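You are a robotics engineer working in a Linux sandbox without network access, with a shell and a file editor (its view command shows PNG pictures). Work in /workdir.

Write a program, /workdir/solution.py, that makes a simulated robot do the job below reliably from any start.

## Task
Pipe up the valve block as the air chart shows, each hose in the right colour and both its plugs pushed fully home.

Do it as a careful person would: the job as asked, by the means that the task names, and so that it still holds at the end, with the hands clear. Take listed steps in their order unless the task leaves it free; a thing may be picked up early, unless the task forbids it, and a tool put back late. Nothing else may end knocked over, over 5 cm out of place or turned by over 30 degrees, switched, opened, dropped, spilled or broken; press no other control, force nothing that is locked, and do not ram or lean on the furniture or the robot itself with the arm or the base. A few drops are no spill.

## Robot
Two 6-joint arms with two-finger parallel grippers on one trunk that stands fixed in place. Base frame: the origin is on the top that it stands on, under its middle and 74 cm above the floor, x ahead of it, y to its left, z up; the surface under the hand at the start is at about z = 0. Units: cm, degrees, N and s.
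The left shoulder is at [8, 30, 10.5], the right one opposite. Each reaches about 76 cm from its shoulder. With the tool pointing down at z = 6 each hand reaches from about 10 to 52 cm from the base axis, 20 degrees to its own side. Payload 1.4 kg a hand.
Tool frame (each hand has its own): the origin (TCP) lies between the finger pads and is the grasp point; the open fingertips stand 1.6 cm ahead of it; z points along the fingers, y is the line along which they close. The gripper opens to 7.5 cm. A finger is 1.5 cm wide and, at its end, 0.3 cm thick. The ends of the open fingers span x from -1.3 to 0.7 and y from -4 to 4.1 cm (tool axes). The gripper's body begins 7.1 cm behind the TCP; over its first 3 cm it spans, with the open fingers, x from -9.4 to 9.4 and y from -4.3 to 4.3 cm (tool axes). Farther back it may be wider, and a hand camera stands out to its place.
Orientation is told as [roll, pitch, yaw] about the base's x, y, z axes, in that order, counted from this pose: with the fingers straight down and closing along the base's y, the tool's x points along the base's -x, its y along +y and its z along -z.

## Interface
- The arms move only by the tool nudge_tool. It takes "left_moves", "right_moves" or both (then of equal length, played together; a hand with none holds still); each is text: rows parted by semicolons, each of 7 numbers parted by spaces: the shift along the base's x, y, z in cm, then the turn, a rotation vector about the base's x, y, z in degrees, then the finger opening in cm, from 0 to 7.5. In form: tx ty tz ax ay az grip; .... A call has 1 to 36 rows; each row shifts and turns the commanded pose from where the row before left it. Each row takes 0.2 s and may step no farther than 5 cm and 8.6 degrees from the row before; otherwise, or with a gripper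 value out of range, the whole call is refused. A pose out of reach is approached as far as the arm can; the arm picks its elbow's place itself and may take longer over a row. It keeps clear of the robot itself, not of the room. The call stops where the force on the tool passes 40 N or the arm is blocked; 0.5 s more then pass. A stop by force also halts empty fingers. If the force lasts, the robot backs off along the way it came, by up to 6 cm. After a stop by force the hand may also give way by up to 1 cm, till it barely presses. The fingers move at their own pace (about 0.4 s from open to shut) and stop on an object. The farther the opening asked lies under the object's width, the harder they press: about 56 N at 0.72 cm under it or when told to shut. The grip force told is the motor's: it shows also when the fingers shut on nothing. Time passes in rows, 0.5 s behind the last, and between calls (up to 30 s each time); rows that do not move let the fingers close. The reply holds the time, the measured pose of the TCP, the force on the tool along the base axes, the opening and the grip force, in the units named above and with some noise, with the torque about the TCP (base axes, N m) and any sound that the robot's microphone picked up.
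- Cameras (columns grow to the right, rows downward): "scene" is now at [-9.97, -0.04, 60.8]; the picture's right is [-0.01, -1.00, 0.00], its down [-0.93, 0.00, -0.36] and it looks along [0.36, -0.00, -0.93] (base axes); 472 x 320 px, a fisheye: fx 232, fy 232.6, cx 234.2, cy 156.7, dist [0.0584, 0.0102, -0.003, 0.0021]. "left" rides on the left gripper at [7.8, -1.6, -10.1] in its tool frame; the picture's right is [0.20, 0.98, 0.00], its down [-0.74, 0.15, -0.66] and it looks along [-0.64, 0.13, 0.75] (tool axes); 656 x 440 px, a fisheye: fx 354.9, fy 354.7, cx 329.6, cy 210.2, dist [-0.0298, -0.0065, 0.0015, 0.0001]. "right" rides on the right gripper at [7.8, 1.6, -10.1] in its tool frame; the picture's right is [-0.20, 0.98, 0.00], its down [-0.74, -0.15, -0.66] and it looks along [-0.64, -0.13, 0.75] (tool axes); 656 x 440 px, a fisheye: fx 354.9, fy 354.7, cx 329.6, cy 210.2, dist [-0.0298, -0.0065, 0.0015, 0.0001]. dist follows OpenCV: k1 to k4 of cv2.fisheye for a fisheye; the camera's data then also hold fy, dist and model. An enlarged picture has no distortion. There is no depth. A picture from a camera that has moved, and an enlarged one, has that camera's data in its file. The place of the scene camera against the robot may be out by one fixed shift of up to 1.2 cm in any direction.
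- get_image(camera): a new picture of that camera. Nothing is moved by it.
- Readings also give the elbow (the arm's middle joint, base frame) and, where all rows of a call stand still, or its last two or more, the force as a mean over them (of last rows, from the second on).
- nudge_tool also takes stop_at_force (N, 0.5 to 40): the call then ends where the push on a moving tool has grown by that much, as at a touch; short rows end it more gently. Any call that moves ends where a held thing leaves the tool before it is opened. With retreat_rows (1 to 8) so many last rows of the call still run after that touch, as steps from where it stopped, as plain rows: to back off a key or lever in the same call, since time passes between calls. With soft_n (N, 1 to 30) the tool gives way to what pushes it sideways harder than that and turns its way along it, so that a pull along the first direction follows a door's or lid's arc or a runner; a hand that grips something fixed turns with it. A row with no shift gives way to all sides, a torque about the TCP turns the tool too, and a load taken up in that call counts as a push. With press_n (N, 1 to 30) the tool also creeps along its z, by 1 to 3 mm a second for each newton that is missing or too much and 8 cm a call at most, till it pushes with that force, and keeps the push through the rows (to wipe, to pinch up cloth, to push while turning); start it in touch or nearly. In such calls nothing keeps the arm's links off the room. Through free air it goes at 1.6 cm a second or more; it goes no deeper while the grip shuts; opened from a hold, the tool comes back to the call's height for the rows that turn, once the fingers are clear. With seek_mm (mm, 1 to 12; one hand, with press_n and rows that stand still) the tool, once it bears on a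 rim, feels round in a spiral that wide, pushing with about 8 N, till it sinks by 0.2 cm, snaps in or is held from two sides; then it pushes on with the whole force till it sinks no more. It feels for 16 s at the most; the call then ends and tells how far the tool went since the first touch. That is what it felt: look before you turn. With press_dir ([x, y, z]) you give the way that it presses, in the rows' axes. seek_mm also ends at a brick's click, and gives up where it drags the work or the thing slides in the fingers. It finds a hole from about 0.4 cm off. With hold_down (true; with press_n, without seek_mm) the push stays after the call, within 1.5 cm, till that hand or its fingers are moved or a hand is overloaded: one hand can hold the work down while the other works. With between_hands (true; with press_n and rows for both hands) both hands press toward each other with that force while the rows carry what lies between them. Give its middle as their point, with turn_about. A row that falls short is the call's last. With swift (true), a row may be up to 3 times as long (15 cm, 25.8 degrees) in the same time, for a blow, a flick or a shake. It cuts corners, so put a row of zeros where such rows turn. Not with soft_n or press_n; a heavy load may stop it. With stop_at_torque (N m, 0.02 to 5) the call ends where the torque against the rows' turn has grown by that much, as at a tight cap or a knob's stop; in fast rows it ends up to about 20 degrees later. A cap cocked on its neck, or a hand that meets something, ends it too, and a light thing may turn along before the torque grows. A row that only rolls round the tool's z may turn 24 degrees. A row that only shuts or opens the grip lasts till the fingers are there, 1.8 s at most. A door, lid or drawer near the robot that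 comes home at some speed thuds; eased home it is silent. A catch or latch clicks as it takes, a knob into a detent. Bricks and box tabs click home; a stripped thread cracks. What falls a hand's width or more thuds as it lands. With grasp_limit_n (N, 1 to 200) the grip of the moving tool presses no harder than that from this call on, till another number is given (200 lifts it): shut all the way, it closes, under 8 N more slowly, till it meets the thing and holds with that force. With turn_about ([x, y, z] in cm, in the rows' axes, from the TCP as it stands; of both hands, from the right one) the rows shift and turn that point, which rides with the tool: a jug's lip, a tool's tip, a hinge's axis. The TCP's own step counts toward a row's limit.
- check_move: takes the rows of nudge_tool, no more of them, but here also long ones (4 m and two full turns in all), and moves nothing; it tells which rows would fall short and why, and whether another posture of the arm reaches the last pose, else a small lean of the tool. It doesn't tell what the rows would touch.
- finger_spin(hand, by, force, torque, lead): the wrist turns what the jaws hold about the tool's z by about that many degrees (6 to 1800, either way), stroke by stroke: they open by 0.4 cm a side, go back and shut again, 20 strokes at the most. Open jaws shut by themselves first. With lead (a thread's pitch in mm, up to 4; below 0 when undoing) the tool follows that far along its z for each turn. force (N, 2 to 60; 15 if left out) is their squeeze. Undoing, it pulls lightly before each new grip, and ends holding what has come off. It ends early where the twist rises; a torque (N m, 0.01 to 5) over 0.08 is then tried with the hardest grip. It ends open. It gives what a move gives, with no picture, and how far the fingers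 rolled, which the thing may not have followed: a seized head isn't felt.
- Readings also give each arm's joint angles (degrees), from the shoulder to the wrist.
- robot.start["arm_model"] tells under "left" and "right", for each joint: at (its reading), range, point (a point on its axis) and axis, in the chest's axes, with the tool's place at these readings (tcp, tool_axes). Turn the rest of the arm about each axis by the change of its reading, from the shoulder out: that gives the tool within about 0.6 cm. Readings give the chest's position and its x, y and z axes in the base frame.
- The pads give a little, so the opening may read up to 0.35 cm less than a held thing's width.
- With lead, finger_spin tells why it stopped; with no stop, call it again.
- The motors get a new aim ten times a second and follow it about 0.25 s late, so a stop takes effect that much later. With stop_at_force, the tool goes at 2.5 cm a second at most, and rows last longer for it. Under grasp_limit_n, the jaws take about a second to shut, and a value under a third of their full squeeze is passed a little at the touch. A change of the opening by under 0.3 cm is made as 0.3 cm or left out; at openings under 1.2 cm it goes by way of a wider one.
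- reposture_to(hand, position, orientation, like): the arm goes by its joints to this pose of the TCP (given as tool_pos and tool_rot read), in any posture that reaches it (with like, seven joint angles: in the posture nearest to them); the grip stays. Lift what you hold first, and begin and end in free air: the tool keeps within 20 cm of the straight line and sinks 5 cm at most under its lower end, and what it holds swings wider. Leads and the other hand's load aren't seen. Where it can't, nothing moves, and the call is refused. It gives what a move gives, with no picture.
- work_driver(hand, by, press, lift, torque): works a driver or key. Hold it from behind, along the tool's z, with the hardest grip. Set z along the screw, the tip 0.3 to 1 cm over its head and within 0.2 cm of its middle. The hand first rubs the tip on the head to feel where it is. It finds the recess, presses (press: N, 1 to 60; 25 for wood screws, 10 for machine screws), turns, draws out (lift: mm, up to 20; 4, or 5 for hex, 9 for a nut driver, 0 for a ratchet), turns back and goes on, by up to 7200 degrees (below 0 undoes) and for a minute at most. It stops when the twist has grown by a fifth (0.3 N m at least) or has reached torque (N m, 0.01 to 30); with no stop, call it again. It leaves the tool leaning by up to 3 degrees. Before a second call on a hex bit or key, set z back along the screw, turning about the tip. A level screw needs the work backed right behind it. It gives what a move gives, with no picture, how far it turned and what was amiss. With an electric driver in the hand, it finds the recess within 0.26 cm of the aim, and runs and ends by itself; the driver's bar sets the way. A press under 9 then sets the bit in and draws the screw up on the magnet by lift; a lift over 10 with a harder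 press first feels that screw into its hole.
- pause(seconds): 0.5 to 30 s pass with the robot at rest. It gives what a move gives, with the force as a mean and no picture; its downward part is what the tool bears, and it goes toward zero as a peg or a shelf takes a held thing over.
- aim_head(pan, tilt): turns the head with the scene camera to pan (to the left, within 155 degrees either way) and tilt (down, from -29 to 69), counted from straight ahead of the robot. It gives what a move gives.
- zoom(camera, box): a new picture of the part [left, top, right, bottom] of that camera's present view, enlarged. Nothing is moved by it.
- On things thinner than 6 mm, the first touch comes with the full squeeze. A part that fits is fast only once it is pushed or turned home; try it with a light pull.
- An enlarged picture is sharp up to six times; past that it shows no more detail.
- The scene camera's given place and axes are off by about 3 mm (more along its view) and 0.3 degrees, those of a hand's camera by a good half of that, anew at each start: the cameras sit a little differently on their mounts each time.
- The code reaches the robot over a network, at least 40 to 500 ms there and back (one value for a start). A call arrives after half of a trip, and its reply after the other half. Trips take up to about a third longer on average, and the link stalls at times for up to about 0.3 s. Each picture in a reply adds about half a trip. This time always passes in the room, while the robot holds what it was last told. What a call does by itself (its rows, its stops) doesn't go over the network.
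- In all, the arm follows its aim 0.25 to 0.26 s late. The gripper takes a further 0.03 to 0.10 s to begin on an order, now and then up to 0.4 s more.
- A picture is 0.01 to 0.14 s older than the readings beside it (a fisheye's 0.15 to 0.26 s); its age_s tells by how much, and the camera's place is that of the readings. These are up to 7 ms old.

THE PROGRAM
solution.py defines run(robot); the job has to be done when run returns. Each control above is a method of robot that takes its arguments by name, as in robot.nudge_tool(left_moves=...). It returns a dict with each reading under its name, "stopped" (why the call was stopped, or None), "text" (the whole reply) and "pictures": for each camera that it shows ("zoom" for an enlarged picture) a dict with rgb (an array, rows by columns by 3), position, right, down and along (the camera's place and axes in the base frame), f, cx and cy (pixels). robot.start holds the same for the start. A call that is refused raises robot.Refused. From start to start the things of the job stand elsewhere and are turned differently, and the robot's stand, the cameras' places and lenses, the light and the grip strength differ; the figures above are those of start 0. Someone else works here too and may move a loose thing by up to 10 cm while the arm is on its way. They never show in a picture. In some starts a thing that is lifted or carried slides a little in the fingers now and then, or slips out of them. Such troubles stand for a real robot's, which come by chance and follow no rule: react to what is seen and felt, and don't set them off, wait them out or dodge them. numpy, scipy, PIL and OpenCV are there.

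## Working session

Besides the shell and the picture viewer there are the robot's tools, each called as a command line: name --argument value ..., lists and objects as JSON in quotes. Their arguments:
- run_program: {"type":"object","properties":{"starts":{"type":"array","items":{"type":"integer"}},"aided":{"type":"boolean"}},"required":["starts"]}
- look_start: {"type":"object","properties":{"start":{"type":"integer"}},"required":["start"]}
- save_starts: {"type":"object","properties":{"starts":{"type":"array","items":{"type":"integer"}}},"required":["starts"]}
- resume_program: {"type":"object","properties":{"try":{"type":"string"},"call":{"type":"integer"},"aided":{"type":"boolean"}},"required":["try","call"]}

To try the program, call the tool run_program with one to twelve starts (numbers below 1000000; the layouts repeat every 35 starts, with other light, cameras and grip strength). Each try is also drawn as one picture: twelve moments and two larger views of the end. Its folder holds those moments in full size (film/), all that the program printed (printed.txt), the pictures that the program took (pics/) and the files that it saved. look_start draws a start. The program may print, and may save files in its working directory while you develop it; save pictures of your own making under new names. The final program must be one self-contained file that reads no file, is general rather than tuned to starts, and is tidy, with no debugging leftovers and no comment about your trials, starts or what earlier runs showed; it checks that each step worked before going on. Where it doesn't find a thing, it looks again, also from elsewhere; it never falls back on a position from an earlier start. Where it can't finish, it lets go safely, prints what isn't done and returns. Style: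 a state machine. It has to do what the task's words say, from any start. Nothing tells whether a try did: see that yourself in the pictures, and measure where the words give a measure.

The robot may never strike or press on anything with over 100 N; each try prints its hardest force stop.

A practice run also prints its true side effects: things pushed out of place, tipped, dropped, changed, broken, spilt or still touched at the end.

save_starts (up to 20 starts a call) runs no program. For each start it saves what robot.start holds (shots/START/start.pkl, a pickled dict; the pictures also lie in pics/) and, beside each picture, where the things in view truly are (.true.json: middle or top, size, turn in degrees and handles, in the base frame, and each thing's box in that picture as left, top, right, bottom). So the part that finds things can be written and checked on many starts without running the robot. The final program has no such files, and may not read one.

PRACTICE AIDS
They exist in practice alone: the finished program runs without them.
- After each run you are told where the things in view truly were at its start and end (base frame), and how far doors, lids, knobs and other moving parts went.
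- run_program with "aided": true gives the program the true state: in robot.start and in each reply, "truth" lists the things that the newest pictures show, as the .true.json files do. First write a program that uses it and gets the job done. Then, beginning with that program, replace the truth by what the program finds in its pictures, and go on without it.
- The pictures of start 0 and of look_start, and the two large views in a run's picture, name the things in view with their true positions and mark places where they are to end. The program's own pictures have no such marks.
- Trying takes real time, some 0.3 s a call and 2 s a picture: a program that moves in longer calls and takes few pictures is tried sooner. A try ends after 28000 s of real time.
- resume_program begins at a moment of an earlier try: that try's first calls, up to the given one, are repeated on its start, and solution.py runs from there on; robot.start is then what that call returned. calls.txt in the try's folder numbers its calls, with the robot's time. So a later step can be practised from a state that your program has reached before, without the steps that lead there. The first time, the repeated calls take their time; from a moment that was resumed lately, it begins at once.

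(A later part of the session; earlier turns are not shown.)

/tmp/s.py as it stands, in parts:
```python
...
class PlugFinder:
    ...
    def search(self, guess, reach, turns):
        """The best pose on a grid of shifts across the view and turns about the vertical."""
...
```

```bash
cd /workdir/runs; for x in "021_start149 10 13" "022_start184 9 13" "023_start219 9 13" "020_start114 12 15" "023_start225 14 22" "021_start76 12 14"; do set -- $x; echo "== $1"; awk -v a=$2 -v b=$3 '/STATE survey/{k++} (k-1>=a && k-1<=b) && /MOVE|SNAG|offset/ {print k-1": "$0}' $1/log.txt | sed 's/  */ /g' | cut -c1-210; done
```

```text
== 021_start149
10: [408 721s p173] MOVE shift 10.97 right white [ 33.27 -14.15 0.7 ] -82.50 port None (0.0, 0.0) grip [31.74 -7.42 1.2 ] [103.5 8. -21. ] goal [ 21.48 -30.43 2.1 ] laid [ 21. -38.15 0.7 ]
10: [411 737s p174] offset [0.47 1.06 0. ] 0.59
10: [416 746s p174] SNAG the fingers have missed the hose 
11: [425 760s p180] MOVE shift 12.94 right white [ 33.94 -13.93 0.7 ] -75.00 port None (0.0, 0.0) grip [30.5 2.05 1.18] [102. 8. 0.] goal [ 20.61 -20.61 2.08] laid [ 21. -37.93 0.7 ]
11: [428 776s p181] offset [0.38 1.69 0. ] 0.71
12: [444 815s p187] MOVE shift 8.41 right white [ 33.33 -12.76 0.7 ] 52.50 port None (0.0, 0.0) grip [ 27.82 -17.75 1.02] [28.5 36. 0. ] goal [ 5.09 -10.42 1.92] laid [15. -8.76 0.7 ]
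12: [447 829s p188] offset [0.52 0.68 0. ] 0.61
12: [453 852s p188] SNAG a pose is out of reach 
13: [464 879s p194] MOVE fit 0.00 right white [24.81 8.31 0.7 ] 67.50 port 4 (0, 0) grip [24.13 6.67 1.57] [67.5 38. 0. ] goal [29.34 4.87 5.37] laid None
13: [467 894s p195] offset [1.05 1.48 0. ] 0.79
== 022_start184
9: [394 700s p169] MOVE shift 6.66 right white [ 33.47 -12.75 0.7 ] -82.50 port None (0.0, 0.0) grip [32.18 -5.96 1.2 ] [103.5 8. -21. ] goal [ 23.69 -29.76 2.1 ] laid [ 27. -36.75 0.7 ]
9: [397 717s p170] offset [-0.4 -0.06 -0. ] 0.49
9: [402 726s p170] SNAG the fingers have missed the hose 
10: [411 740s p176] MOVE shift 8.98 left white [ 34.14 -12.53 0.7 ] -75.00 port None (0.0, 0.0) grip [31.65 -5.29 1.02] [-70.5 36. 0. ] goal [ 22.72 -21.36 1.92] laid [ 27. -28.53 0.7 ]
10: [414 756s p177] offset [3.45 2.78 0. ] 0.21
10: [414 756s p177] SNAG the hose is not where it was 
11: [423 769s p183] MOVE shift 10.62 right white [ 34.14 -12.53 0.7 ] -75.00 port None (0.0, 0.0) grip [32.55 -8.34 1.2 ] [111. 8. -21.] goal [ 26.26 -31.25 2.1 ] laid [ 27. -36.53 0.7 ]
11: [426 787s p184] offset [-1.23 2. 0. ] 0.59
12: [442 825s p190] MOVE shift 1.82 left white [26.8 13.35 0.7 ] 90.00 port None (0.0, 0.0) grip [26.6 8.06 1.18] [-93. 8. 0.] goal [21.84 6.98 2.08] laid [21. 13.35 0.7 ]
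12: [445 842s p191] offset [-0.48 -3.45 -0. ] 0.42
12: [445 842s p191] SNAG the hose is not where it was 
13: [454 855s p197] MOVE fit 9.00 right white [26.8 13.35 0.7 ] 90.00 port 4 (0, 0) grip [26.8 11.57 1.57] [90. 38. 0.] goal [30.16 5.85 5.37] laid None
13: [457 871s p198] offset [0. 1.57 0. ] 0.46
== 023_start219
9: [334 557s p143] MOVE shift 2.80 left orange [28.13 4.84 0.7 ] 52.50 port None (0.0, 0.0) grip [22.66 -2.93 1.18] [-126.41 8. 0. ] goal [20.55 -2.05 2.08] laid [18.86 7.93 0.7 ]
9: [337 573s p144] offset [-0.31 -1.38 -0. ] 0.89
10: [353 603s p150] MOVE fit 0.04 right orange [18.8 7.35 0.7 ] 90.00 port 5 (0, 0) grip [18.8 5.57 1.57] [90. 38. 0.] goal [29.9 0. 5.37] laid None
10: [356 617s p151] offset [0.22 2.42 0. ] 0.87
11: [402 679s p171] MOVE fit 4.41 right white [ 33.54 -14.53 0.7 ] -75.00 port 9 (15, 14) grip [ 32.74 -12.99 1.54] [-60. 38. 14.] goal [ 29.69 -29.5 5.37] laid None
11: [405 695s p172] offset [0.24 0.66 0. ] 0.66
12: [487 792s p205] MOVE shift 1.54 left white [26.6 10.95 0.7 ] 90.00 port None (0.0, 0.0) grip [26.3 5.94 1.18] [-93.41 8. 0. ] goal [18.94 2.48 2.08] laid [18.51 7.78 0.7 ]
12: [490 807s p206] offset [-0.2 -2.97 -0. ] 0.67
13: [506 839s p212] MOVE fit 0.00 right white [17.79 9.71 0.7 ] 112.50 port 4 (0, 0) grip [18.47 8.07 1.57] [112.5 38. 0. ] goal [29.93 4. 5.37] laid None
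13: [509 854s p213] offset [-0.09 2.26 0. ] 0.82
== 020_start114
12: [510 922s p219] MOVE fit 1.74 left white [22.06 34.93 0.7 ] 105.00 port 4 (-15, 0) grip [22.34 33.19 1.57] [90. 38. 0.] goal [29.01 5.29 5.37] laid None
12: [513 939s p220] offset [0.78 0.24 0. ] 0.94
13: [564 1020s p242] MOVE shift 5.30 right white [ 34.33 -19.74 0.7 ] -15.00 port None (0.0, 0.0) grip [ 22.98 -15.69 1.18] [-26.73 8. 0. ] goal [ 25.08 -18.83 2.08] laid [ 29.37 -30.44 0.7 ]
13: [567 1036s p243] offset [ 1.53 -0.36 0. ] 0.97
14: [583 1069s p249] MOVE fit 0.34 right white [ 28.21 -30.31 0.7 ] -67.50 port 9 (0, 0) grip [ 27.53 -28.67 1.57] [-67.5 38. 0. ] goal [ 29.17 -28.21 5.37] laid None
14: [586 1085s p250] offset [ 1.06 -0.83 0. ] 0.94
== 023_start225
14: [553 1180s p236] MOVE shift 15.37 left orange [ 33.6 -25.95 0.7 ] -90.00 port None (0.0, 0.0) grip [ 30.38 -19.26 1.02] [-37.71 36. 0. ] goal [ 23.19 -22.01 1.92] laid [ 25.53 -35.55 0.7 ]
14: [556 1200s p237] offset [-0.24 0.45 0. ] 0.72
14: [566 1237s p237] SNAG the hand did not arrive 
15: [574 1245s p243] MOVE shift 15.99 right orange [ 34.75 -23.6 0.7 ] 0.00 port None (0.0, 0.0) grip [ 27.66 -21.02 1.18] [121.3 8. 0. ] goal [ 24.01 -26.76 2.08] laid [ 25.53 -35.55 0.7 ]
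15: [577 1263s p244] offset [-0.67 1.84 0. ] 0.59
15: [582 1272s p244] SNAG the fingers have missed the hose 
16: [591 1287s p250] MOVE push 0.00 right orange [ 37.14 -23.71 4.5 ] -0.20 port 8 (0.0, 0.0) grip [ 35.37 -23.7 5.37] [-0.2 38. 0. ] goal None laid None
17: [625 1350s p264] MOVE shift 12.56 right orange [ 35.53 -22.26 0.7 ] 15.00 port None (0.0, 0.0) grip [ 30.42 -23.17 1.02] [-12.2 36. 0. ] goal [ 24.52 -29.69 1.92] laid [ 25.53 -35.55 0.7 ]
17: [628 1366s p265] offset [1.48 0.95 0. ] 0.71
17: [634 1378s p265] SNAG stopped in row 3 (right hand): the force on the tool changed by as much as was asked; the commanded pose now lies on the row's line, as far along as the tool got 
18: [645 1394s p271] MOVE shift 19.18 left orange [ 35.75 -23.53 0.7 ] 7.50 port None (0.0, 0.0) grip [ 27.49 -20.34 1.02] [-54.2 36. 0. ] goal [ 21.84 -17.21 1.92] laid [ 25.48 -27.33 0.7 ]
18: [648 1414s p272] offset [-0.86 0.74 0. ] 0.72
18: [658 1450s p272] SNAG the hand did not arrive 
19: [666 1458s p278] MOVE shift 16.57 right orange [ 34.15 -29.73 0.7 ] 7.50 port None (0.0, 0.0) grip [ 29.06 -29.91 1.02] [-13.68 36. 0. ] goal [ 24.52 -29.69 1.92] laid [ 25.53 -35.55 0.7 ]
19: [668 1472s p279] offset [1.4 0.3 0. ] 0.49
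19: [674 1492s p279] SNAG stopped in row 15 (right hand): the force on the tool changed by as much as was asked; the commanded pose now lies on the row's line, as far along as the tool got 
20: [685 1508s p285] MOVE shift 16.10 right orange [ 34.15 -31.2 0.7 ] 0.00 port None (0.0, 0.0) grip [ 27.08 -26.77 1.18] [-72.2 8. 0. ] goal [ 24.36 -25.61 2.08] laid [ 26.91 -35.25 0.7 ]
20: [688 1527s p286] offset [-0.44 0.56 0. ] 0.84
21: [704 1565s p292] MOVE push 0.00 right white [ 37.15 -34.21 4.5 ] -0.20 port 9 (0.0, 0.0) grip [ 35.37 -34.2 5.37] [-0.2 38. 0. ] goal None laid None
22: [735 1624s p305] MOVE shift 9.25 right orange [ 31.95 -32.47 0.7 ] -7.50 port None (0.0, 0.0) grip [ 25.66 -27.64 1.18] [-79.7 8. 0. ] goal [14.52 4.78 2.08] laid [ 7.49 11.86 0.7 ]
22: [738 1644s p306] offset [-0.56 0.64 0. ] 0.70
== 021_start76
12: [454 762s p196] MOVE shift 4.51 left blue [30.66 2.87 0.7 ] -105.00 port None (0.0, 0.0) grip [32.04 12.07 1.18] [-102. 8. 0.] goal [25.8 11.62 2.08] laid [21. 2.87 0.7 ]
12: [457 777s p197] offset [-0.83 -3.45 -0. ] 0.35
12: [457 777s p197] SNAG the hose is not where it was 
13: [466 791s p203] MOVE shift 8.50 right blue [30.86 2.87 0.7 ] -105.00 port None (0.0, 0.0) grip [32.21 12.57 1.02] [72. 36. 0.] goal [25.84 8.25 1.92] laid [21. -1.13 0.7 ]
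13: [469 806s p204] offset [0.03 3.45 0. ] 0.42
13: [469 806s p204] SNAG the hose is not where it was 
14: [478 819s p210] MOVE fit 6.37 left blue [30.66 2.87 0.7 ] -105.00 port 3 (15, 14) grip [30.73 4.61 1.54] [-90. 38. 14.] goal [30.7 4.56 5.37] laid None
14: [481 833s p211] offset [-0.33 -3.45 -0. ] 0.23
```

```bash
cd /workdir/runs; awk '/STATE survey/{k++} (k-1>=9 && k-1<=11)' 022_start184/log.txt | grep -v "port [0-9] .*bore" | sed 's/  */ /g' | cut -c1-230 | head -80; cat ../dev/s5.py
```

```text
[391 700s p166] STATE survey
[394 700s p169] hose blue [1, 2] 0
[394 700s p169] hose orange [5, 8] 0
[394 700s p169] hose orange [6, 7] 0
[394 700s p169] hose blue [(17.1, 13.3, -105, 1.0), (26.2, 50.7, 68, 0.97)] 1
[394 700s p169] hose white [(23.3, 35.5, 105, 0.95), (33.5, -12.7, -83, 0.69)] 1
[394 700s p169] TRUE b(25.7,49.2,0.7) b(36.8,23.0,4.5) b(36.8,13.0,4.5) b(16.8,12.3,0.7) o(36.8,1.0,4.5) o(36.8,-3.0,4.5) o(36.8,-13.0,4.5) o(36.8,-18.0,4.5) w(23.3,34.5,0.7) w(33.2,-13.6,0.7)
[394 700s p169] STATE plan
[394 700s p169] MOVE shift 6.66 right white [ 33.47 -12.75 0.7 ] -82.50 port None (0.0, 0.0) grip [32.18 -5.96 1.2 ] [103.5 8. -21. ] goal [ 23.69 -29.76 2.1 ] laid [ 27. -36.75 0.7 ]
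[394 700s p169] STATE approach
[395 713s p169] . right n 36 [24.92, -14.56, 17.04] [0.1, -29.4, 39.7] F [0.8, 0.5, 1.3] w 2.78 
[396 717s p169] . right n 16 [29.99, -6.08, 5.95] [-20.6, -7.4, 105.8] F [-0.6, -0.4, 0.2] w 2.78 
[396 717s p169] STATE take_hose
[397 717s p170] offset [-0.4 -0.06 -0. ] 0.49
[398 719s p170] . right n 3 [32.01, -6.35, 4.08] [-21.7, -7.1, 106.2] F [0.0, 0.3, 0.4] w 2.78 
[399 722s p170] . right n 16 [32.08, -6.02, 2.22] [-22.2, -7.1, 106.5] F [-0.2, -0.6, 3.2] w 2.78 {'stop_at_force': 5} ["stopped in row 11 (right hand): the force on the tool changed by as much as was asked; the commanded pose now
[400 723s p170] . right n 2 [32.25, -5.98, 2.29] [-22.5, -7.2, 106.6] F [0.15, -0.55, 2.11] w 1.27 
[401 725s p170] . right n 9 [32.4, -5.99, 2.17] [-23.0, -7.1, 106.4] F [-1.0, -1.1, 3.2] w 1.27 {'stop_at_force': 5} ["stopped in row 5 (right hand): the force on the tool changed by as much as was asked; the commanded pose now li
[402 726s p170] . right n 2 [32.42, -5.96, 2.21] [-23.2, -7.0, 106.4] F [0.02, -1.1, 1.4] w 0.00 
[402 726s p170] SNAG the fingers have missed the hose 
[402 726s p170] STATE release
[403 727s p170] . right n 2 [32.63, -5.77, 2.56] [-24.0, -6.5, 107.7] F [-2.55, -0.73, 6.2] w 2.67 
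[403 727s p170] STATE withdraw
[404 735s p170] . right n 36 [23.55, -51.39, 17.89] [2.0, -30.2, -52.1] F [-0.1, 1.2, -0.9] w 2.81 
[405 740s p170] . right n 19 [-22.1, -57.91, 18.8] [2.1, -30.5, -136.2] F [1.8, 1.1, -2.0] w 2.81 
[405 740s p170] STATE check_fittings
[408 740s p173] STATE survey
[411 740s p176] hose blue [1, 2] 0
[411 740s p176] hose orange [5, 8] 0
[411 740s p176] hose orange [6, 7] 0
[411 740s p176] hose blue [(17.1, 13.3, -105, 1.0), (26.2, 50.7, 68, 0.96)] 1
[411 740s p176] hose white [(23.9, 35.9, 98, 0.87), (34.1, -12.5, -75, 0.66)] 1
[411 740s p176] TRUE b(25.7,49.2,0.7) b(36.8,23.0,4.5) b(36.8,13.0,4.5) b(16.8,12.3,0.7) o(36.8,1.0,4.5) o(36.8,-3.0,4.5) o(36.8,-13.0,4.5) o(36.8,-18.0,4.5) w(23.6,34.7,0.6) w(33.8,-13.3,0.6)
[411 740s p176] STATE plan
[411 740s p176] MOVE shift 8.98 left white [ 34.14 -12.53 0.7 ] -75.00 port None (0.0, 0.0) grip [31.65 -5.29 1.02] [-70.5 36. 0. ] goal [ 22.72 -21.36 1.92] laid [ 27. -28.53 0.7 ]
[411 740s p176] STATE approach
[412 753s p176] . left n 36 [23.65, 12.98, 17.36] [-0.3, -30.4, -43.1] F [0.3, -1.1, 1.5] w 2.86 
[413 756s p176] . left n 12 [29.56, -5.07, 6.06] [-0.2, -35.3, -69.5] F [0.4, 0.3, 1.0] w 2.86 
[413 756s p176] STATE take_hose
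[414 756s p177] offset [3.45 2.78 0. ] 0.21
[414 756s p177] SNAG the hose is not where it was 
[414 756s p177] STATE release
[415 757s p177] . left n 2 [29.6, -5.17, 6.06] [-0.1, -35.7, -69.7] F [0.44, -0.54, 0.77] w 2.86 
[415 757s p177] STATE withdraw
[416 765s p177] . left n 36 [18.17, 55.85, 18.68] [0.0, -30.8, 63.9] F [-1.6, -1.3, -1.9] w 2.86 
[417 769s p177] . left n 16 [-21.36, 57.2, 18.87] [-0.2, -29.9, 134.6] F [0.9, -1.3, -1.5] w 2.86 
[417 769s p177] STATE check_fittings
[420 769s p180] STATE survey
[423 769s p183] hose blue [1, 2] 0
[423 769s p183] hose orange [5, 8] 0
[423 769s p183] hose orange [6, 7] 0
[423 769s p183] hose blue [(17.1, 13.3, -105, 1.0), (26.2, 50.7, 68, 0.97)] 1
[423 769s p183] hose white [(23.5, 35.7, 105, 0.87), (34.1, -12.5, -75, 0.65)] 1
[423 769s p183] TRUE b(25.7,49.2,0.7) b(36.8,23.0,4.5) b(36.8,13.0,4.5) b(16.8,12.3,0.7) o(36.8,1.0,4.5) o(36.8,-3.0,4.5) o(36.8,-13.0,4.5) o(36.8,-18.0,4.5) w(23.6,34.7,0.6) w(33.8,-13.3,0.6)
[423 769s p183] STATE plan
[423 769s p183] MOVE shift 10.62 right white [ 34.14 -12.53 0.7 ] -75.00 port None (0.0, 0.0) grip [32.55 -8.34 1.2 ] [111. 8. -21.] goal [ 26.26 -31.25 2.1 ] laid [ 27. -36.53 0.7 ]
[423 769s p183] STATE approach
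[424 782s p183] . right n 36 [25.32, -15.18, 16.74] [0.4, -29.3, 36.9] F [1.9, 0.3, 1.1] w 2.81 
[425 787s p183] . right n 18 [32.4, -8.13, 6.09] [-20.7, -7.6, 112.9] F [0.1, 0.0, 0.6] w 2.81 
[425 787s p183] STATE take_hose
[426 787s p184] offset [-1.23 2. 0. ] 0.59
[427 788s p184] . right n 3 [31.78, -7.58, 3.94] [-21.1, -7.4, 114.3] F [0.5, 0.3, 0.7] w 2.81 
[428 791s p184] . right n 15 [31.85, -7.75, 2.14] [-21.1, -7.0, 114.1] F [-1.6, 0.3, 3.6] w 2.81 {'stop_at_force': 5} ["stopped in row 9 (right hand): the force on the tool changed by as much as was asked; the commanded pose now l
[429 792s p184] . right n 2 [31.82, -7.68, 2.1] [-21.3, -7.1, 114.2] F [-0.2, 0.84, 1.06] w 1.30 
[430 794s p184] . right n 8 [31.92, -7.67, 1.89] [-21.6, -7.0, 114.1] F [-1.6, 1.3, 5.0] w 1.32 {'stop_at_force': 5} ["stopped in row 4 (right hand): the force on the tool changed by as much as was asked; the commanded pose now li
[431 795s p184] . right n 2 [31.95, -7.71, 1.89] [-21.6, -7.1, 114.0] F [-0.13, 0.72, 1.12] w 0.38 
[431 795s p184] STATE shift
[432 810s p184] . right n 29 [25.64, -30.54, 4.26] [-20.9, -7.2, 98.6] F [-0.4, -0.7, -0.2] w 0.32 {'stop_at_force': 12} 
[433 812s p184] . right n 6 [25.61, -30.53, 2.91] [-20.9, -7.8, 98.0] F [-0.5, 1.0, 1.1] w 0.32 {'stop_at_force': 5} 
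[433 812s p184] STATE release
[434 813s p184] . right n 2 [25.6, -30.5, 2.81] [-21.2, -7.9, 97.9] F [0.28, 0.04, 0.73] w 2.83 
[434 813s p184] STATE withdraw
[435 821s p184] . right n 36 [19.62, -53.81, 18.34] [-0.8, -29.9, -60.1] F [0.3, 1.6, -1.5] w 2.83 
[436 825s p184] . right n 17 [-21.31, -57.27, 18.84] [-0.1, -29.7, -135.1] F [2.1, 1.9, -1.2] w 2.83 
[436 825s p184] STATE check_fittings
from replay import *
def state(name,k):
    r=Run(name); earlier={c:[] for c in COLOURS}
    t,P,jig,seated,H=survey(r,k,earlier); room=Room(jig,t,[p.port for p in seated]); return Planner(room,LINES,H,History()),t,P,H
if __name__=='__main__':
  pl,t,P,H=state(sys.argv[1],int(sys.argv[2])); room=pl.room
  print({k:round(v,1) for k,v in pl.port_costs.items()})
  for hose,plug,port,bias in pl.wanted():
    if bias>-20: continue
    print('plug',plug.middle,port,'fits',sorted(round(m.cost,1) for m in pl.fits(hose,plug,port))[:4])
    for c,m in pl.resting_places(hose,plug,port):
        q=plug.moved(m); print('  place %.1f'%c,q.middle[:2],round(bearing(q.axis)))
    pl.drags=lambda *a:[]
    for m in sorted(pl.shifts(hose,plug,port),key=lambda m:m.cost)[:8]:
        q=plug.moved(m.goal@m.grip.inverse())
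        print('%.1f'%m.cost,m.side,m.grip.pos,tool_angles(m.grip.rot),q.middle[:2],round(bearing(q.axis)),room.way_across(m.side,m.grip,m.goal) is not None,room.way_in(m.side,m.grip) is not None)
```

```bash
cd /workdir/dev; cat rec.py | cut -c1-220; ls /workdir/runs | sed 's/_start.*//' | sort | uniq -c | tr '\n' ' '; cat offs.py | head -40; sed -n '/^class Plug/,/^def /p' src/p3_*.py
```

```text
import pickle as _pk
def note(*a):
    if Rec.me: Rec.me.log(*a)
def note_survey(job):
    R=Rec.me
    if not R: return
    for h in job.hoses: R.log('  hose',h.plugs[0].colour,[(p.port if p.port is not None else (round(float(p.middle[0]),1),round(float(p.middle[1]),1),round(float(bearing(p.axis))),round(float(p.score),2))) for p in h.plu
    R.surveys.append(dict(pic=len(R.pics)-1,hoses=[dict(path=h.path,plugs=[(p.colour,p.middle,p.axis,p.score,p.port) for p in h.plugs]) for h in job.hoses],jig=(job.jig.pos,job.jig.rot),shift=job.rig.head_shift,home=set(
    T={}
    for p in R.pics[-3:]:
        for t in p['truth'] or []:
            if 'plug' in t['name']: T[tuple(t['centre'])]=t['name'][0]
    if T: R.log('  TRUE',' '.join('%s(%.1f,%.1f,%.1f)'%(n,*c) for c,n in sorted(T.items(),key=lambda i:(i[1],-i[0][1]))))
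    R.save()
class Rec:
    """Development wrapper: keeps pictures, readings and notes."""
    me=None
    def __init__(s,robot):
        s.r=robot; s.start=robot.start; s.Refused=robot.Refused; s.last=robot.start; s.pics=[]; s.n=0; s.tag=''
        s.f=open('log.txt','w'); s.truth=None; Rec.me=s; s.surveys=[]
    def __getattr__(s,name):
        def call(**k):
            r=getattr(s.r,name)(**k); s.n+=1
            if 'left_tool_pos' in r: s.last=r
            if r.get('truth'): s.truth=r['truth']
            for c,p in r.get('pictures',{}).items():
                p={a:b for a,b in p.items() if a!='rgb'}; p.update(tag=s.tag,kind=c,cam=k.get('camera'),truth=r.get('truth'),call=s.n,read={a:b for a,b in s.last.items() if a not in('pictures','truth','arm_model','text')
                s.pics.append(p)
            if name=='nudge_tool':
                for h in('left','right'):
                    if h+'_moves' in k:
                        extra=[l[:150] for l in r['text'].split('\n') if not l.startswith(('left_','right_','chest','head','time_s','left joints','right joints','stops so far'))]
                        s.log('   .',h,'n',k[h+'_moves'].count(';')+1,r[h+'_tool_pos'],r[h+'_tool_rot'],'F',r.get(h+'_mean force',r[h+'_contact_force']),'w',r[h+'_grip_width'],{a:b for a,b in k.items() if 'moves' not in 
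            return r
        return call
    def log(s,*a):
        with np.printoptions(precision=2,suppress=True,linewidth=200):
            print('[%d %.0fs p%d]'%(s.n,s.last['time_s'],len(s.pics)-1),*[('%.2f'%v if isinstance(v,(float,np.floating)) else v) for v in a],file=s.f,flush=True)
    def save(s):
        _pk.dump(dict(pics=s.pics,surveys=s.surveys),open('rec.pkl','wb'))
DEV_TUG=[]
def dev_tug(job):
    trip=job.trip
    if trip.move.kind=='fit' and trip.move.port in DEV_TUG:
        t=Thrust(job.rig,job.side,trip.held.at(0.0),-job.jig.rot[:,0]); d0=job.tip_offset(job.locate_hand())[0]
        for f in (6,9,11,12,13,14,15):
            t.bear(f,0.0)
            if job.tip_offset(job.locate_hand())[0]<d0-0.12: break
        t.relax(); job.tip_offset(job.locate_hand())
      1 002       1 003       1 004       1 005       1 006       4 007       2 008      12 009       4 010       3 011       1 012       2 013      10 014       1 015      12 016      12 017      12 018      12 019      12 020      12 021      12 022      12 023      12 024 from lib import *
import re
vec=lambda l,k:np.array(re.search(k+r' \[([^]]*)\]',l).group(1).split(),float)
for d in sorted(sum([glob.glob('/workdir/runs/'+a) for a in sys.argv[1:]],[])):
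    L=open(d+'/log.txt').read().split('\n'); print('==',d[14:]); r=Run(d[14:])
    for i,l in enumerate(L):
        if ' offset ' in l and ' sight ' in L[i+1]:
            k=int(l.split()[2][1:-1]); cam=r.pics[k]; eye=np.array(cam['position']); s=vec(L[i+1],'sight'); g=s-vec(L[i+1],'moved'); o=vec(l,'offset')
            ray=unit(s-eye); side=unit(np.cross(UP,ray)); up=np.cross(ray,side)
            print(k,'agree',l.split()[-1],'score',L[i+1].split('moved')[0].split()[-1],'raw %5.2f %5.2f'%((g-s)@side,(g-s)@up),'with offset %5.2f %5.2f'%((g+o-s)@side,(g+o-s)@up))
class Plug:
    colour: str
    middle: np.ndarray
    axis: np.ndarray
    score: float = 0.0
    port: int = None

    def at(self, back):
        """The point of its axis that lies so far behind the tip."""
        return self.middle + (PLUG_LENGTH / 2 - back) * self.axis

    def moved(self, pose):
        return Plug(self.colour, pose.place(self.middle), pose.rot @ self.axis, self.score)

    def same_as(self, other):
        if self.port is not None or other.port is not None:
            return self.port == other.port
        both_seen = self.score > 0 and other.score > 0
        return both_seen and np.linalg.norm(self.middle - other.middle) < 1.5 and self.axis @ other.axis > 0.9


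BODY_EDGE, COLLAR_EDGE, ANY_EDGE = range(3)


def rim(back, radius, angles, outward, kind):
class PlugFinder:
    """Fits the outline of a plug, seen from behind and above, to the edges in a picture."""

    def __init__(self, picture, colour, outline):
        self.picture, self.colour, self.outline = picture, colour, outline
        faint = (colour == "white") & (np.abs(outline[:, 2] - 180) < 60)
        self.kinds = np.where(faint, ANY_EDGE, outline[:, 4]).astype(int)
        self.random = np.random.default_rng(0)

    def layers(self, sigma):
        rgb = blur(self.picture.rgb, sigma)
        light = np.log(brightness(rgb) + 12)
        tint = (rgb[..., 2] - rgb[..., 0]) / (np.median(brightness(rgb)) * 0.4 + brightness(rgb) + 8)
        collar = {"blue": tint, "orange": -tint, "white": 0.7 * light}[self.colour]
        return np.dstack([-light, 0.7 * collar, light]).astype(np.float32)

    def edges(self, middles, axes):
        """Points of the outline for many poses, and the outward normals there."""
        back, radius, angle, outward, _ = self.outline.T[..., None]
        eye = self.picture.pose.pos
        middles, axes = middles[:, None], axes[:, None]
        side = unit(np.cross(axes, eye - middles))
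        radial = np.cos(np.radians(angle)) * np.cross(side, axes) + np.sin(np.radians(angle)) * side
        points = middles + (PLUG_LENGTH / 2 - back) * axes + radius * radial
        tangent = np.where(outward == 0, axes, np.cross(axes, radial))
        normals = unit(np.cross(tangent, points - eye))
        return points, normals * np.sign((normals * radial).sum(axis=-1, keepdims=True))

    def contrasts(self, layers, inner, outer):
        step = (lookup(layers, inner) - lookup(layers, outer))[..., np.arange(len(self.kinds)), self.kinds]
        step = np.where(self.kinds == ANY_EDGE, 0.7 * np.abs(step), step)
        return step / (np.abs(step) + 0.2)

    def straddle(self, middles, axes, gap):
        points, normals = self.edges(middles, axes)
        return self.picture.pixels(points - gap * normals), self.picture.pixels(points + gap * normals)

    def search(self, guess, reach, turns):
        """The best pose on a grid of shifts across the view and turns about the vertical."""
        eye, gap = self.picture.pose, 0.12
        depth = eye.local(guess.middle)[2]
        scale = self.picture.focal[0] / depth
        layers = self.layers(0.05 * scale)
        shifts = sheet(np.zeros(3), AHEAD, LEFT, reach, reach, 0.1).reshape(-1, 3)
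        shifts = shifts[np.linalg.norm(shifts, axis=1) <= reach]
        offsets = shifts[:, None, :2] * scale
        best = Plug(self.colour, guess.middle, guess.axis, -1.0)
        for turn in turns:
            axis = spin(UP * turn) @ guess.axis
            inner, outer = self.straddle(guess.middle[None], axis[None], gap)
            scores = self.contrasts(layers, inner + offsets, outer + offsets).mean(axis=1)
            if scores.max() > best.score:
                best = Plug(self.colour, guess.middle + eye.rot @ shifts[scores.argmax()], axis, scores.max())
        return best

    def refine(self, plug, depth_spread, turn_spread, anchor=0.0):
        """Climbs to the best fit in all five freedoms, with ever finer edges.
        Where faint edges leave the depth open, `anchor` keeps it near the guess."""
        ray = unit(plug.middle - self.picture.pose.pos)
        side = unit(np.cross(plug.axis, ray))
        frame = np.array([side, np.cross(ray, side), ray])
        scale = self.picture.focal[0] / np.linalg.norm(plug.middle - self.picture.pose.pos)

        def poses(v):
            axes = unit(plug.axis + v[:, 3:4] * side + v[:, 4:5] * np.cross(side, plug.axis))
            return plug.at(3.5) + v[:, :3] @ frame + (3.5 - PLUG_LENGTH / 2) * axes, axes

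        mean = np.zeros(5)
        spread = np.diag([0.1, 0.1, depth_spread, np.radians(turn_spread), np.radians(turn_spread)]) ** 2
        for gap in (0.1, 0.06, 0.035, 0.025):
            layers = self.layers(max(0.4 * gap * scale, 1.0))
            for _ in range(4):
                trials = self.random.multivariate_normal(mean, spread, 160)
                scores = self.contrasts(layers, *self.straddle(*poses(trials), gap)).mean(axis=1)
                elite = trials[np.argsort(anchor * trials[:, 2] ** 2 - scores)[:20]]
                spread = 0.4 * spread + 0.6 * (elite - mean).T @ (elite - mean) / len(elite)
                mean = elite.mean(axis=0)
        middles, axes = poses(mean[None])
        score = self.contrasts(self.layers(0.02 * scale), *self.straddle(middles, axes, 0.05)).mean()
        return Plug(self.colour, middles[0], axes[0], float(score))


def sight_loose_plug(picture, guess, reach):
```

```bash
cd /workdir/runs; python - <<'E'
import glob,re,numpy as np
rows=[]
for d in sorted(glob.glob('01[6-9]_*')+glob.glob('02[0-3]_*')):
    mv=None
    for l in open(d+'/log.txt'):
        m=re.search(r'MOVE (\w+) (\S+) (\w+) (\w+) \[(.*?)\]',l)
        if m: mv=m
        m=re.search(r' p(\d+)\] offset \[(.*?)\] (\S+)',l)
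        if m: rows.append((d,int(m[1]),mv[1],mv[3],*np.array(m[2].split(),float)[:2],float(m[3])))
o=np.array([r[4:] for r in rows]); print(len(o),np.percentile(np.abs(o[:,:2]),[50,90,95,99],axis=0))
for r in rows:
    if max(abs(r[4]),abs(r[5]))>3.3 or r[6]<0.5: print(r)
E
```

```text
1618 [[0.62 1.15]
 [1.47 3.45]
 [1.79 3.45]
 [2.3  3.45]]
('016_start11', 249, 'fit', 'left', np.float64(-1.43), np.float64(-3.45), 0.76)
('016_start12', 57, 'fit', 'right', np.float64(-0.54), np.float64(-3.45), 0.7)
('016_start12', 100, 'fit', 'right', np.float64(-1.76), np.float64(3.45), 0.73)
('016_start12', 122, 'shift', 'left', np.float64(-1.91), np.float64(-3.45), 0.56)
('016_start12', 129, 'shift', 'left', np.float64(-1.95), np.float64(-3.45), 0.52)
('016_start12', 155, 'fit', 'left', np.float64(-0.39), np.float64(-3.45), 0.7)
('016_start12', 178, 'fit', 'left', np.float64(-0.07), np.float64(-3.45), 0.58)
('016_start12', 216, 'fit', 'left', np.float64(-0.9), np.float64(-3.45), 0.53)
('016_start12', 227, 'fit', 'left', np.float64(-1.04), np.float64(-3.45), 0.51)
('016_start12', 245, 'fit', 'left', np.float64(-1.18), np.float64(-3.45), 0.48)
('016_start12', 256, 'fit', 'left', np.float64(-1.19), np.float64(-3.45), 0.48)
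('016_start12', 267, 'fit', 'left', np.float64(-1.22), np.float64(-3.45), 0.49)
('016_start12', 278, 'shift', 'left', np.float64(-1.43), np.float64(-3.43), 0.71)
('016_start12', 285, 'fit', 'left', np.float64(-1.21), np.float64(-3.45), 0.41)
('016_start12', 296, 'fit', 'left', np.float64(-1.11), np.float64(-3.45), 0.6)
('016_start12', 307, 'fit', 'left', np.float64(-1.02), np.float64(-3.45), 0.57)
('016_start12', 318, 'fit', 'left', np.float64(-1.17), np.float64(-3.45), 0.54)
('016_start12', 329, 'shift', 'left', np.float64(-1.33), np.float64(-3.45), 0.77)
('016_start12', 336, 'fit', 'left', np.float64(-1.13), np.float64(-3.45), 0.46)
('016_start12', 348, 'fit', 'left', np.float64(-1.04), np.float64(-3.45), 0.46)
('016_start12', 359, 'fit', 'left', np.float64(-1.1), np.float64(-3.45), 0.47)
('016_start12', 377, 'fit', 'left', np.float64(-1.33), np.float64(-3.45), 0.5)
('016_start12', 388, 'fit', 'left', np.float64(-1.35), np.float64(-3.45), 0.51)
('016_start12', 399, 'fit', 'left', np.float64(-1.36), np.float64(-3.45), 0.5)
('016_start12', 417, 'shift', 'left', np.float64(-1.24), np.float64(-3.36), 0.79)
('016_start12', 424, 'fit', 'left', np.float64(-0.99), np.float64(-3.45), 0.51)
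('016_start12', 435, 'fit', 'left', np.float64(-1.02), np.float64(-3.45), 0.48)
('016_start12', 453, 'fit', 'left', np.float64(-1.45), np.float64(-3.45), 0.53)
('016_start12', 464, 'shift', 'left', np.float64(-1.49), np.float64(-3.45), 0.59)
('016_start12', 471, 'fit', 'left', np.float64(-0.87), np.float64(-3.45), 0.5)
('016_start12', 480, 'fit', 'left', np.float64(-0.84), np.float64(-3.45), 0.5)
('016_start12', 492, 'fit', 'left', np.float64(-0.97), np.float64(-3.45), 0.5)
('016_start12', 509, 'fit', 'left', np.float64(-1.22), np.float64(-3.45), 0.49)
('016_start12', 520, 'fit', 'left', np.float64(-1.26), np.float64(-3.45), 0.48)
('016_start12', 538, 'fit', 'left', np.float64(-0.87), np.float64(-3.45), 0.51)
('016_start12', 548, 'fit', 'left', np.float64(-0.88), np.float64(-3.45), 0.52)
('016_start12', 559, 'fit', 'left', np.float64(-1.01), np.float64(-3.45), 0.55)
('016_start12', 577, 'fit', 'left', np.float64(-1.04), np.float64(-3.45), 0.5)
('016_start12', 588, 'fit', 'left', np.float64(-1.05), np.float64(-3.45), 0.46)
('016_start12', 600, 'fit', 'left', np.float64(-1.0), np.float64(-3.45), 0.48)
('016_start12', 619, 'fit', 'left', np.float64(-0.75), np.float64(-3.45), 0.5)
('016_start12', 630, 'fit', 'left', np.float64(-0.6), np.float64(-3.45), 0.53)
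('016_start12', 652, 'shift', 'left', np.float64(-0.16), np.float64(-3.45), 0.66)
('016_start13', 97, 'fit', 'left', np.float64(-0.8), np.float64(-3.45), 0.45)
('016_start13', 184, 'shift', 'left', np.float64(-0.49), np.float64(-3.45), 0.54)
('016_start13', 191, 'shift', 'left', np.float64(-0.65), np.float64(-3.45), 0.7)
('016_start13', 198, 'fit', 'left', np.float64(-1.28), np.float64(-3.45), 0.49)
('016_start13', 245, 'shift', 'left', np.float64(2.09), np.float64(0.23), 0.47)
('016_start13', 252, 'shift', 'left', np.float64(-0.26), np.float64(-3.45), 0.5)
('016_start3', 11, 'fit', 'left', np.float64(0.86), np.float64(-3.45), 0.7)
('016_start3', 55, 'fit', 'right', np.float64(-0.01), np.float64(3.45), 0.7)
('016_start3', 198, 'fit', 'left', np.float64(-1.34), np.float64(-3.45), 0.63)
('016_start3', 220, 'shift', 'left', np.float64(-0.08), np.float64(-3.45), 0.38)
('016_start3', 227, 'shift', 'left', np.float64(-0.44), np.float64(-3.45), 0.66)
('016_start5', 11, 'fit', 'right', np.float64(-1.8), np.float64(3.41), 0.55)
('016_start5', 56, 'fit', 'right', np.float64(-0.92), np.float64(3.45), 0.8)
('016_start5', 175, 'fit', 'right', np.float64(-1.87), np.float64(3.45), 0.66)
('016_start6', 116, 'fit', 'left', np.float64(0.95), np.float64(-3.45), 0.51)
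('016_start6', 176, 'shift', 'left', np.float64(-0.58), np.float64(-3.45), 0.81)
('016_start6', 183, 'shift', 'left', np.float64(-0.33), np.float64(-3.45), 0.72)
('016_start6', 190, 'shift', 'left', np.float64(-0.31), np.float64(-3.45), 0.76)
('016_start6', 197, 'shift', 'left', np.float64(-0.36), np.float64(-3.45), 0.74)
('016_start6', 256, 'shift', 'left', np.float64(0.09), np.float64(-3.45), 0.52)
('016_start6', 263, 'fit', 'left', np.float64(0.09), np.float64(-3.45), 0.49)
('016_start7', 103, 'fit', 'right', np.float64(1.0), np.float64(3.45), 0.49)
('016_start9', 11, 'fit', 'left', np.float64(0.28), np.float64(-3.45), 0.8)
('017_start15', 151, 'fit', 'right', np.float64(-0.47), np.float64(3.45), 0.68)
('017_start16', 126, 'shift', 'left', np.float64(0.16), np.float64(0.76), 0.48)
('017_start16', 217, 'fit', 'right', np.float64(-0.33), np.float64(3.45), 0.83)
('017_start17', 103, 'fit', 'right', np.float64(-1.32), np.float64(3.38), 0.63)
('017_start17', 142, 'fit', 'left', np.float64(-0.97), np.float64(1.32), 0.48)
('017_start17', 218, 'fit', 'right', np.float64(0.21), np.float64(3.36), 0.77)
('017_start17', 252, 'shift', 'right', np.float64(0.01), np.float64(3.45), 0.59)
('017_start19', 51, 'fit', 'left', np.float64(-1.92), np.float64(-3.44), 0.69)
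('017_start19', 188, 'fit', 'right', np.float64(0.07), np.float64(-3.45), 0.49)
('017_start19', 224, 'fit', 'right', np.float64(-2.05), np.float64(3.45), 0.66)
('017_start38', 11, 'fit', 'left', np.float64(1.62), np.float64(-3.45), 0.66)
('017_start38', 54, 'fit', 'right', np.float64(0.16), np.float64(3.45), 0.74)
('017_start38', 175, 'fit', 'left', np.float64(-0.3), np.float64(-3.45), 0.65)
('017_start38', 195, 'shift', 'left', np.float64(0.12), np.float64(-3.45), 0.65)
('017_start38', 260, 'shift', 'right', np.float64(-0.01), np.float64(3.36), 0.49)
('017_start41', 173, 'shift', 'left', np.float64(-0.52), np.float64(-3.32), 0.66)
('017_start41', 187, 'shift', 'right', np.float64(0.7), np.float64(2.47), 0.46)
('017_start41', 244, 'fit', 'left', np.float64(0.2), np.float64(-3.45), 0.82)
('017_start46', 170, 'shift', 'left', np.float64(-1.17), np.float64(-3.45), 0.71)
('017_start46', 184, 'shift', 'left', np.float64(-1.42), np.float64(-3.45), 0.64)
('017_start46', 258, 'fit', 'left', np.float64(-1.45), np.float64(-3.45), 0.78)
('017_start47', 11, 'fit', 'right', np.float64(1.63), np.float64(3.45), 0.75)
('017_start47', 75, 'shift', 'left', np.float64(-0.6), np.float64(-3.45), 0.36)
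('017_start47', 82, 'shift', 'left', np.float64(-0.77), np.float64(-3.45), 0.74)
('017_start47', 151, 'fit', 'right', np.float64(1.29), np.float64(3.45), 0.34)
('018_start18', 372, 'shift', 'left', np.float64(0.03), np.float64(-3.06), 0.4)
('018_start18', 379, 'shift', 'left', np.float64(-0.51), np.float64(-0.5), 0.37)
('018_start18', 386, 'shift', 'left', np.float64(-1.24), np.float64(-3.27), 0.32)
('018_start18', 414, 'shift', 'left', np.float64(0.08), np.float64(0.19), 0.38)
('018_start18', 421, 'shift', 'left', np.float64(0.1), np.float64(0.25), 0.38)
('018_start18', 428, 'shift', 'left', np.float64(0.1), np.float64(0.23), 0.39)
('018_start18', 435, 'shift', 'left', np.float64(0.2), np.float64(0.16), 0.38)
('018_start18', 442, 'shift', 'left', np.float64(0.12), np.float64(0.25), 0.38)
('018_start18', 449, 'shift', 'left', np.float64(0.09), np.float64(0.25), 0.38)
('018_start18', 456, 'shift', 'left', np.float64(0.12), np.float64(0.18), 0.38)
('018_start18', 470, 'fit', 'right', np.float64(-1.24), np.float64(3.45), 0.44)
('018_start18', 478, 'fit', 'right', np.float64(-1.0), np.float64(3.45), 0.48)
('018_start38', 11, 'fit', 'left', np.float64(1.64), np.float64(-3.45), 0.78)
('018_start38', 56, 'fit', 'right', np.float64(0.06), np.float64(3.45), 0.78)
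('018_start38', 173, 'fit', 'left', np.float64(-0.36), np.float64(-3.45), 0.66)
('018_start46', 181, 'fit', 'left', np.float64(-1.22), np.float64(-3.45), 0.65)
('018_start46', 334, 'shift', 'left', np.float64(-2.15), np.float64(-3.45), 0.65)
('018_start46', 348, 'shift', 'left', np.float64(-2.19), np.float64(-3.45), 0.64)
('018_start46', 355, 'shift', 'left', np.float64(-2.23), np.float64(-3.39), 0.67)
('018_start46', 376, 'shift', 'left', np.float64(-2.22), np.float64(-3.45), 0.65)
('018_start46', 397, 'shift', 'left', np.float64(-2.19), np.float64(-3.45), 0.69)
('018_start46', 404, 'shift', 'left', np.float64(-2.22), np.float64(-3.4), 0.63)
('018_start46', 411, 'shift', 'left', np.float64(-2.12), np.float64(-3.31), 0.66)
('018_start46', 418, 'shift', 'left', np.float64(-2.3), np.float64(-3.44), 0.65)
('018_start46', 432, 'shift', 'left', np.float64(-2.14), np.float64(-3.41), 0.62)
('018_start46', 439, 'shift', 'left', np.float64(-2.28), np.float64(-3.45), 0.67)
('018_start46', 446, 'shift', 'left', np.float64(-2.17), np.float64(-3.44), 0.64)
('018_start46', 467, 'shift', 'left', np.float64(-2.04), np.float64(-3.35), 0.63)
('018_start46', 509, 'shift', 'left', np.float64(-2.3), np.float64(-3.39), 0.66)
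('018_start47', 11, 'fit', 'right', np.float64(1.02), np.float64(3.45), 0.71)
('018_start47', 87, 'fit', 'right', np.float64(0.46), np.float64(3.45), 0.47)
('018_start47', 211, 'fit', 'left', np.float64(0.82), np.float64(3.45), 0.89)
('018_start47', 237, 'fit', 'left', np.float64(-0.02), np.float64(-3.45), 0.68)
('018_start48', 106, 'fit', 'left', np.float64(-0.62), np.float64(-3.45), 0.49)
('018_start48', 154, 'fit', 'left', np.float64(-0.4), np.float64(-3.45), 0.6)
('018_start48', 188, 'shift', 'left', np.float64(1.37), np.float64(-3.35), 0.69)
('018_start48', 243, 'shift', 'left', np.float64(-1.29), np.float64(-3.45), 0.64)
('018_start51', 229, 'shift', 'right', np.float64(0.14), np.float64(0.48), 0.44)
('018_start51', 250, 'shift', 'right', np.float64(-0.91), np.float64(0.23), 0.29)
('018_start51', 299, 'shift', 'right', np.float64(-0.51), np.float64(1.7), 0.39)
('018_start51', 369, 'shift', 'left', np.float64(1.1), np.float64(0.13), 0.49)
('018_start76', 71, 'fit', 'left', np.float64(-0.48), np.float64(-3.45), 0.59)
('018_start76', 271, 'fit', 'left', np.float64(-1.18), np.float64(-3.45), 0.53)
('018_start82', 86, 'fit', 'right', np.float64(0.35), np.float64(3.45), 0.67)
('018_start82', 111, 'fit', 'right', np.float64(-0.26), np.float64(3.45), 0.57)
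('018_start82', 155, 'fit', 'left', np.float64(1.9), np.float64(-3.45), 0.58)
('018_start82', 221, 'fit', 'left', np.float64(-0.02), np.float64(-3.45), 0.57)
('019_start38', 11, 'fit', 'left', np.float64(1.65), np.float64(-3.45), 0.77)
('019_start38', 53, 'fit', 'right', np.float64(0.2), np.float64(3.35), 0.78)
('019_start38', 163, 'fit', 'left', np.float64(-0.61), np.float64(-3.45), 0.65)
('019_start38', 216, 'shift', 'left', np.float64(-1.28), np.float64(-3.32), 0.93)
('019_start46', 243, 'fit', 'left', np.float64(-1.36), np.float64(-3.45), 0.79)
('019_start47', 11, 'fit', 'right', np.float64(1.09), np.float64(3.45), 0.69)
('019_start47', 75, 'fit', 'right', np.float64(0.77), np.float64(3.45), 0.5)
('019_start47', 206, 'fit', 'left', np.float64(-0.07), np.float64(-3.45), 0.76)
('019_start49', 133, 'fit', 'left', np.float64(-0.98), np.float64(3.38), 0.67)
('019_start73', 41, 'fit', 'left', np.float64(-0.11), np.float64(-3.45), 0.65)
('019_start73', 232, 'shift', 'left', np.float64(-2.79), np.float64(-3.45), 0.85)
('019_start76', 62, 'fit', 'left', np.float64(-0.31), np.float64(-3.45), 0.54)
('019_start76', 247, 'shift', 'left', np.float64(-0.32), np.float64(-3.45), 0.75)
('019_start76', 261, 'shift', 'left', np.float64(-1.76), np.float64(-3.45), 0.55)
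('019_start76', 268, 'fit', 'left', np.float64(-1.32), np.float64(-3.45), 0.5)
('019_start86', 374, 'shift', 'left', np.float64(-0.41), np.float64(-1.12), 0.45)
('020_start105', 211, 'shift', 'left', np.float64(0.61), np.float64(-2.82), 0.37)
('020_start105', 218, 'shift', 'left', np.float64(-0.39), np.float64(-0.26), 0.35)
('020_start105', 225, 'shift', 'left', np.float64(0.8), np.float64(-2.77), 0.42)
('020_start105', 232, 'shift', 'left', np.float64(-0.48), np.float64(-0.17), 0.36)
('020_start105', 239, 'shift', 'left', np.float64(0.82), np.float64(-2.89), 0.4)
('020_start105', 246, 'shift', 'left', np.float64(-0.5), np.float64(-0.16), 0.36)
('020_start107', 109, 'fit', 'left', np.float64(-0.64), np.float64(-3.33), 0.73)
('020_start107', 136, 'fit', 'left', np.float64(-2.29), np.float64(-3.45), 0.67)
('020_start107', 162, 'fit', 'left', np.float64(0.88), np.float64(-3.45), 0.67)
('020_start109', 190, 'fit', 'left', np.float64(0.36), np.float64(-3.45), 0.46)
('020_start109', 198, 'fit', 'left', np.float64(1.3), np.float64(-0.68), 0.4)
('020_start110', 91, 'fit', 'left', np.float64(0.22), np.float64(-3.45), 0.78)
('020_start112', 102, 'fit', 'right', np.float64(0.34), np.float64(2.6), 0.46)
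('020_start114', 11, 'fit', 'left', np.float64(1.6), np.float64(-3.45), 0.67)
('020_start114', 194, 'shift', 'left', np.float64(3.23), np.float64(-3.42), 0.52)
('020_start114', 201, 'fit', 'left', np.float64(2.02), np.float64(-3.45), 0.43)
('020_start120', 171, 'fit', 'right', np.float64(-0.75), np.float64(3.45), 0.8)
('020_start120', 201, 'fit', 'right', np.float64(-1.62), np.float64(3.45), 0.67)
('020_start120', 230, 'fit', 'right', np.float64(-0.47), np.float64(3.34), 0.86)
('020_start124', 55, 'fit', 'left', np.float64(-0.35), np.float64(-3.45), 0.75)
('020_start46', 148, 'fit', 'left', np.float64(-1.24), np.float64(-3.45), 0.66)
('021_start142', 184, 'fit', 'right', np.float64(-0.32), np.float64(3.45), 0.75)
('021_start143', 68, 'fit', 'left', np.float64(0.8), np.float64(-3.45), 0.78)
('021_start143', 133, 'fit', 'left', np.float64(-0.56), np.float64(-3.45), 0.67)
('021_start143', 241, 'shift', 'left', np.float64(-2.59), np.float64(-3.42), 0.9)
('021_start145', 11, 'fit', 'right', np.float64(-0.02), np.float64(3.45), 0.65)
('021_start145', 55, 'fit', 'right', np.float64(1.35), np.float64(3.41), 0.74)
('021_start145', 95, 'fit', 'left', np.float64(2.02), np.float64(-3.31), 0.86)
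('021_start145', 183, 'fit', 'right', np.float64(0.08), np.float64(3.45), 0.71)
('021_start148', 72, 'fit', 'left', np.float64(0.54), np.float64(-3.38), 0.87)
('021_start148', 91, 'fit', 'left', np.float64(-1.0), np.float64(-3.45), 0.67)
('021_start148', 159, 'fit', 'left', np.float64(-0.23), np.float64(-3.45), 0.72)
('021_start149', 45, 'fit', 'left', np.float64(1.36), np.float64(-3.45), 0.65)
('021_start149', 73, 'fit', 'left', np.float64(1.22), np.float64(-3.45), 0.72)
('021_start151', 198, 'fit', 'left', np.float64(-1.77), np.float64(-3.45), 0.85)
('021_start154', 170, 'fit', 'right', np.float64(1.04), np.float64(1.22), 0.48)
('021_start154', 371, 'fit', 'right', np.float64(-1.4), np.float64(3.4), 0.83)
('021_start155', 154, 'fit', 'right', np.float64(-0.13), np.float64(3.45), 0.84)
('021_start155', 240, 'fit', 'right', np.float64(-0.47), np.float64(3.45), 0.76)
('021_start76', 123, 'shift', 'left', np.float64(-1.89), np.float64(-3.45), 0.83)
('021_start76', 171, 'shift', 'left', np.float64(0.85), np.float64(-3.42), 0.85)
('021_start76', 178, 'fit', 'left', np.float64(-1.0), np.float64(-3.45), 0.47)
('021_start76', 197, 'shift', 'left', np.float64(-0.83), np.float64(-3.45), 0.35)
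('021_start76', 204, 'shift', 'right', np.float64(0.03), np.float64(3.45), 0.42)
('021_start76', 211, 'fit', 'left', np.float64(-0.33), np.float64(-3.45), 0.23)
('022_start180', 202, 'fit', 'right', np.float64(-0.54), np.float64(3.45), 0.8)
('022_start182', 50, 'fit', 'right', np.float64(1.89), np.float64(3.45), 0.61)
('022_start182', 93, 'fit', 'right', np.float64(0.61), np.float64(3.45), 0.68)
('022_start184', 46, 'fit', 'left', np.float64(0.31), np.float64(-3.45), 0.33)
('022_start184', 170, 'shift', 'right', np.float64(-0.4), np.float64(-0.06), 0.49)
('022_start184', 177, 'shift', 'left', np.float64(3.45), np.float64(2.78), 0.21)
('022_start184', 191, 'shift', 'left', np.float64(-0.48), np.float64(-3.45), 0.42)
('022_start184', 198, 'fit', 'right', np.float64(0.0), np.float64(1.57), 0.46)
('022_start184', 269, 'fit', 'left', np.float64(0.34), np.float64(-3.45), 0.56)
('022_start185', 138, 'fit', 'right', np.float64(0.71), np.float64(3.39), 0.64)
('022_start187', 11, 'fit', 'right', np.float64(0.61), np.float64(3.45), 0.75)
('022_start187', 174, 'fit', 'left', np.float64(0.12), np.float64(3.45), 0.83)
('022_start187', 196, 'fit', 'left', np.float64(0.96), np.float64(-3.45), 0.76)
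('022_start188', 100, 'fit', 'left', np.float64(-2.29), np.float64(-3.45), 0.48)
('022_start188', 149, 'fit', 'left', np.float64(-1.73), np.float64(-3.45), 0.53)
('022_start188', 218, 'shift', 'left', np.float64(-1.43), np.float64(-3.45), 0.57)
('022_start189', 231, 'shift', 'right', np.float64(0.13), np.float64(3.45), 0.4)
('022_start189', 245, 'fit', 'left', np.float64(-0.71), np.float64(-3.45), 0.45)
('022_start189', 260, 'fit', 'left', np.float64(0.24), np.float64(-1.92), 0.31)
('022_start189', 289, 'shift', 'left', np.float64(-2.75), np.float64(-3.31), 0.62)
('023_start213', 99, 'fit', 'left', np.float64(1.4), np.float64(-3.45), 0.64)
('023_start213', 142, 'fit', 'left', np.float64(0.2), np.float64(-3.45), 0.49)
('023_start213', 186, 'shift', 'left', np.float64(-0.13), np.float64(-3.45), 0.8)
('023_start214', 113, 'fit', 'right', np.float64(-1.15), np.float64(-3.45), 0.47)
('023_start216', 136, 'fit', 'left', np.float64(0.19), np.float64(-3.45), 0.75)
('023_start216', 157, 'fit', 'left', np.float64(1.58), np.float64(-3.45), 0.3)
('023_start218', 95, 'fit', 'left', np.float64(-0.5), np.float64(-3.34), 0.79)
('023_start219', 44, 'fit', 'left', np.float64(1.21), np.float64(-3.44), 0.74)
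('023_start219', 236, 'fit', 'right', np.float64(-0.05), np.float64(3.45), 0.54)
('023_start225', 100, 'fit', 'left', np.float64(-1.05), np.float64(3.45), 0.54)
('023_start225', 141, 'fit', 'right', np.float64(-0.6), np.float64(3.45), 0.64)
('023_start225', 175, 'fit', 'right', np.float64(-2.52), np.float64(3.45), 0.75)
('023_start225', 216, 'fit', 'right', np.float64(-0.56), np.float64(3.45), 0.67)
('023_start225', 279, 'shift', 'right', np.float64(1.4), np.float64(0.3), 0.49)
('023_start225', 313, 'fit', 'right', np.float64(0.89), np.float64(3.45), 0.63)
```

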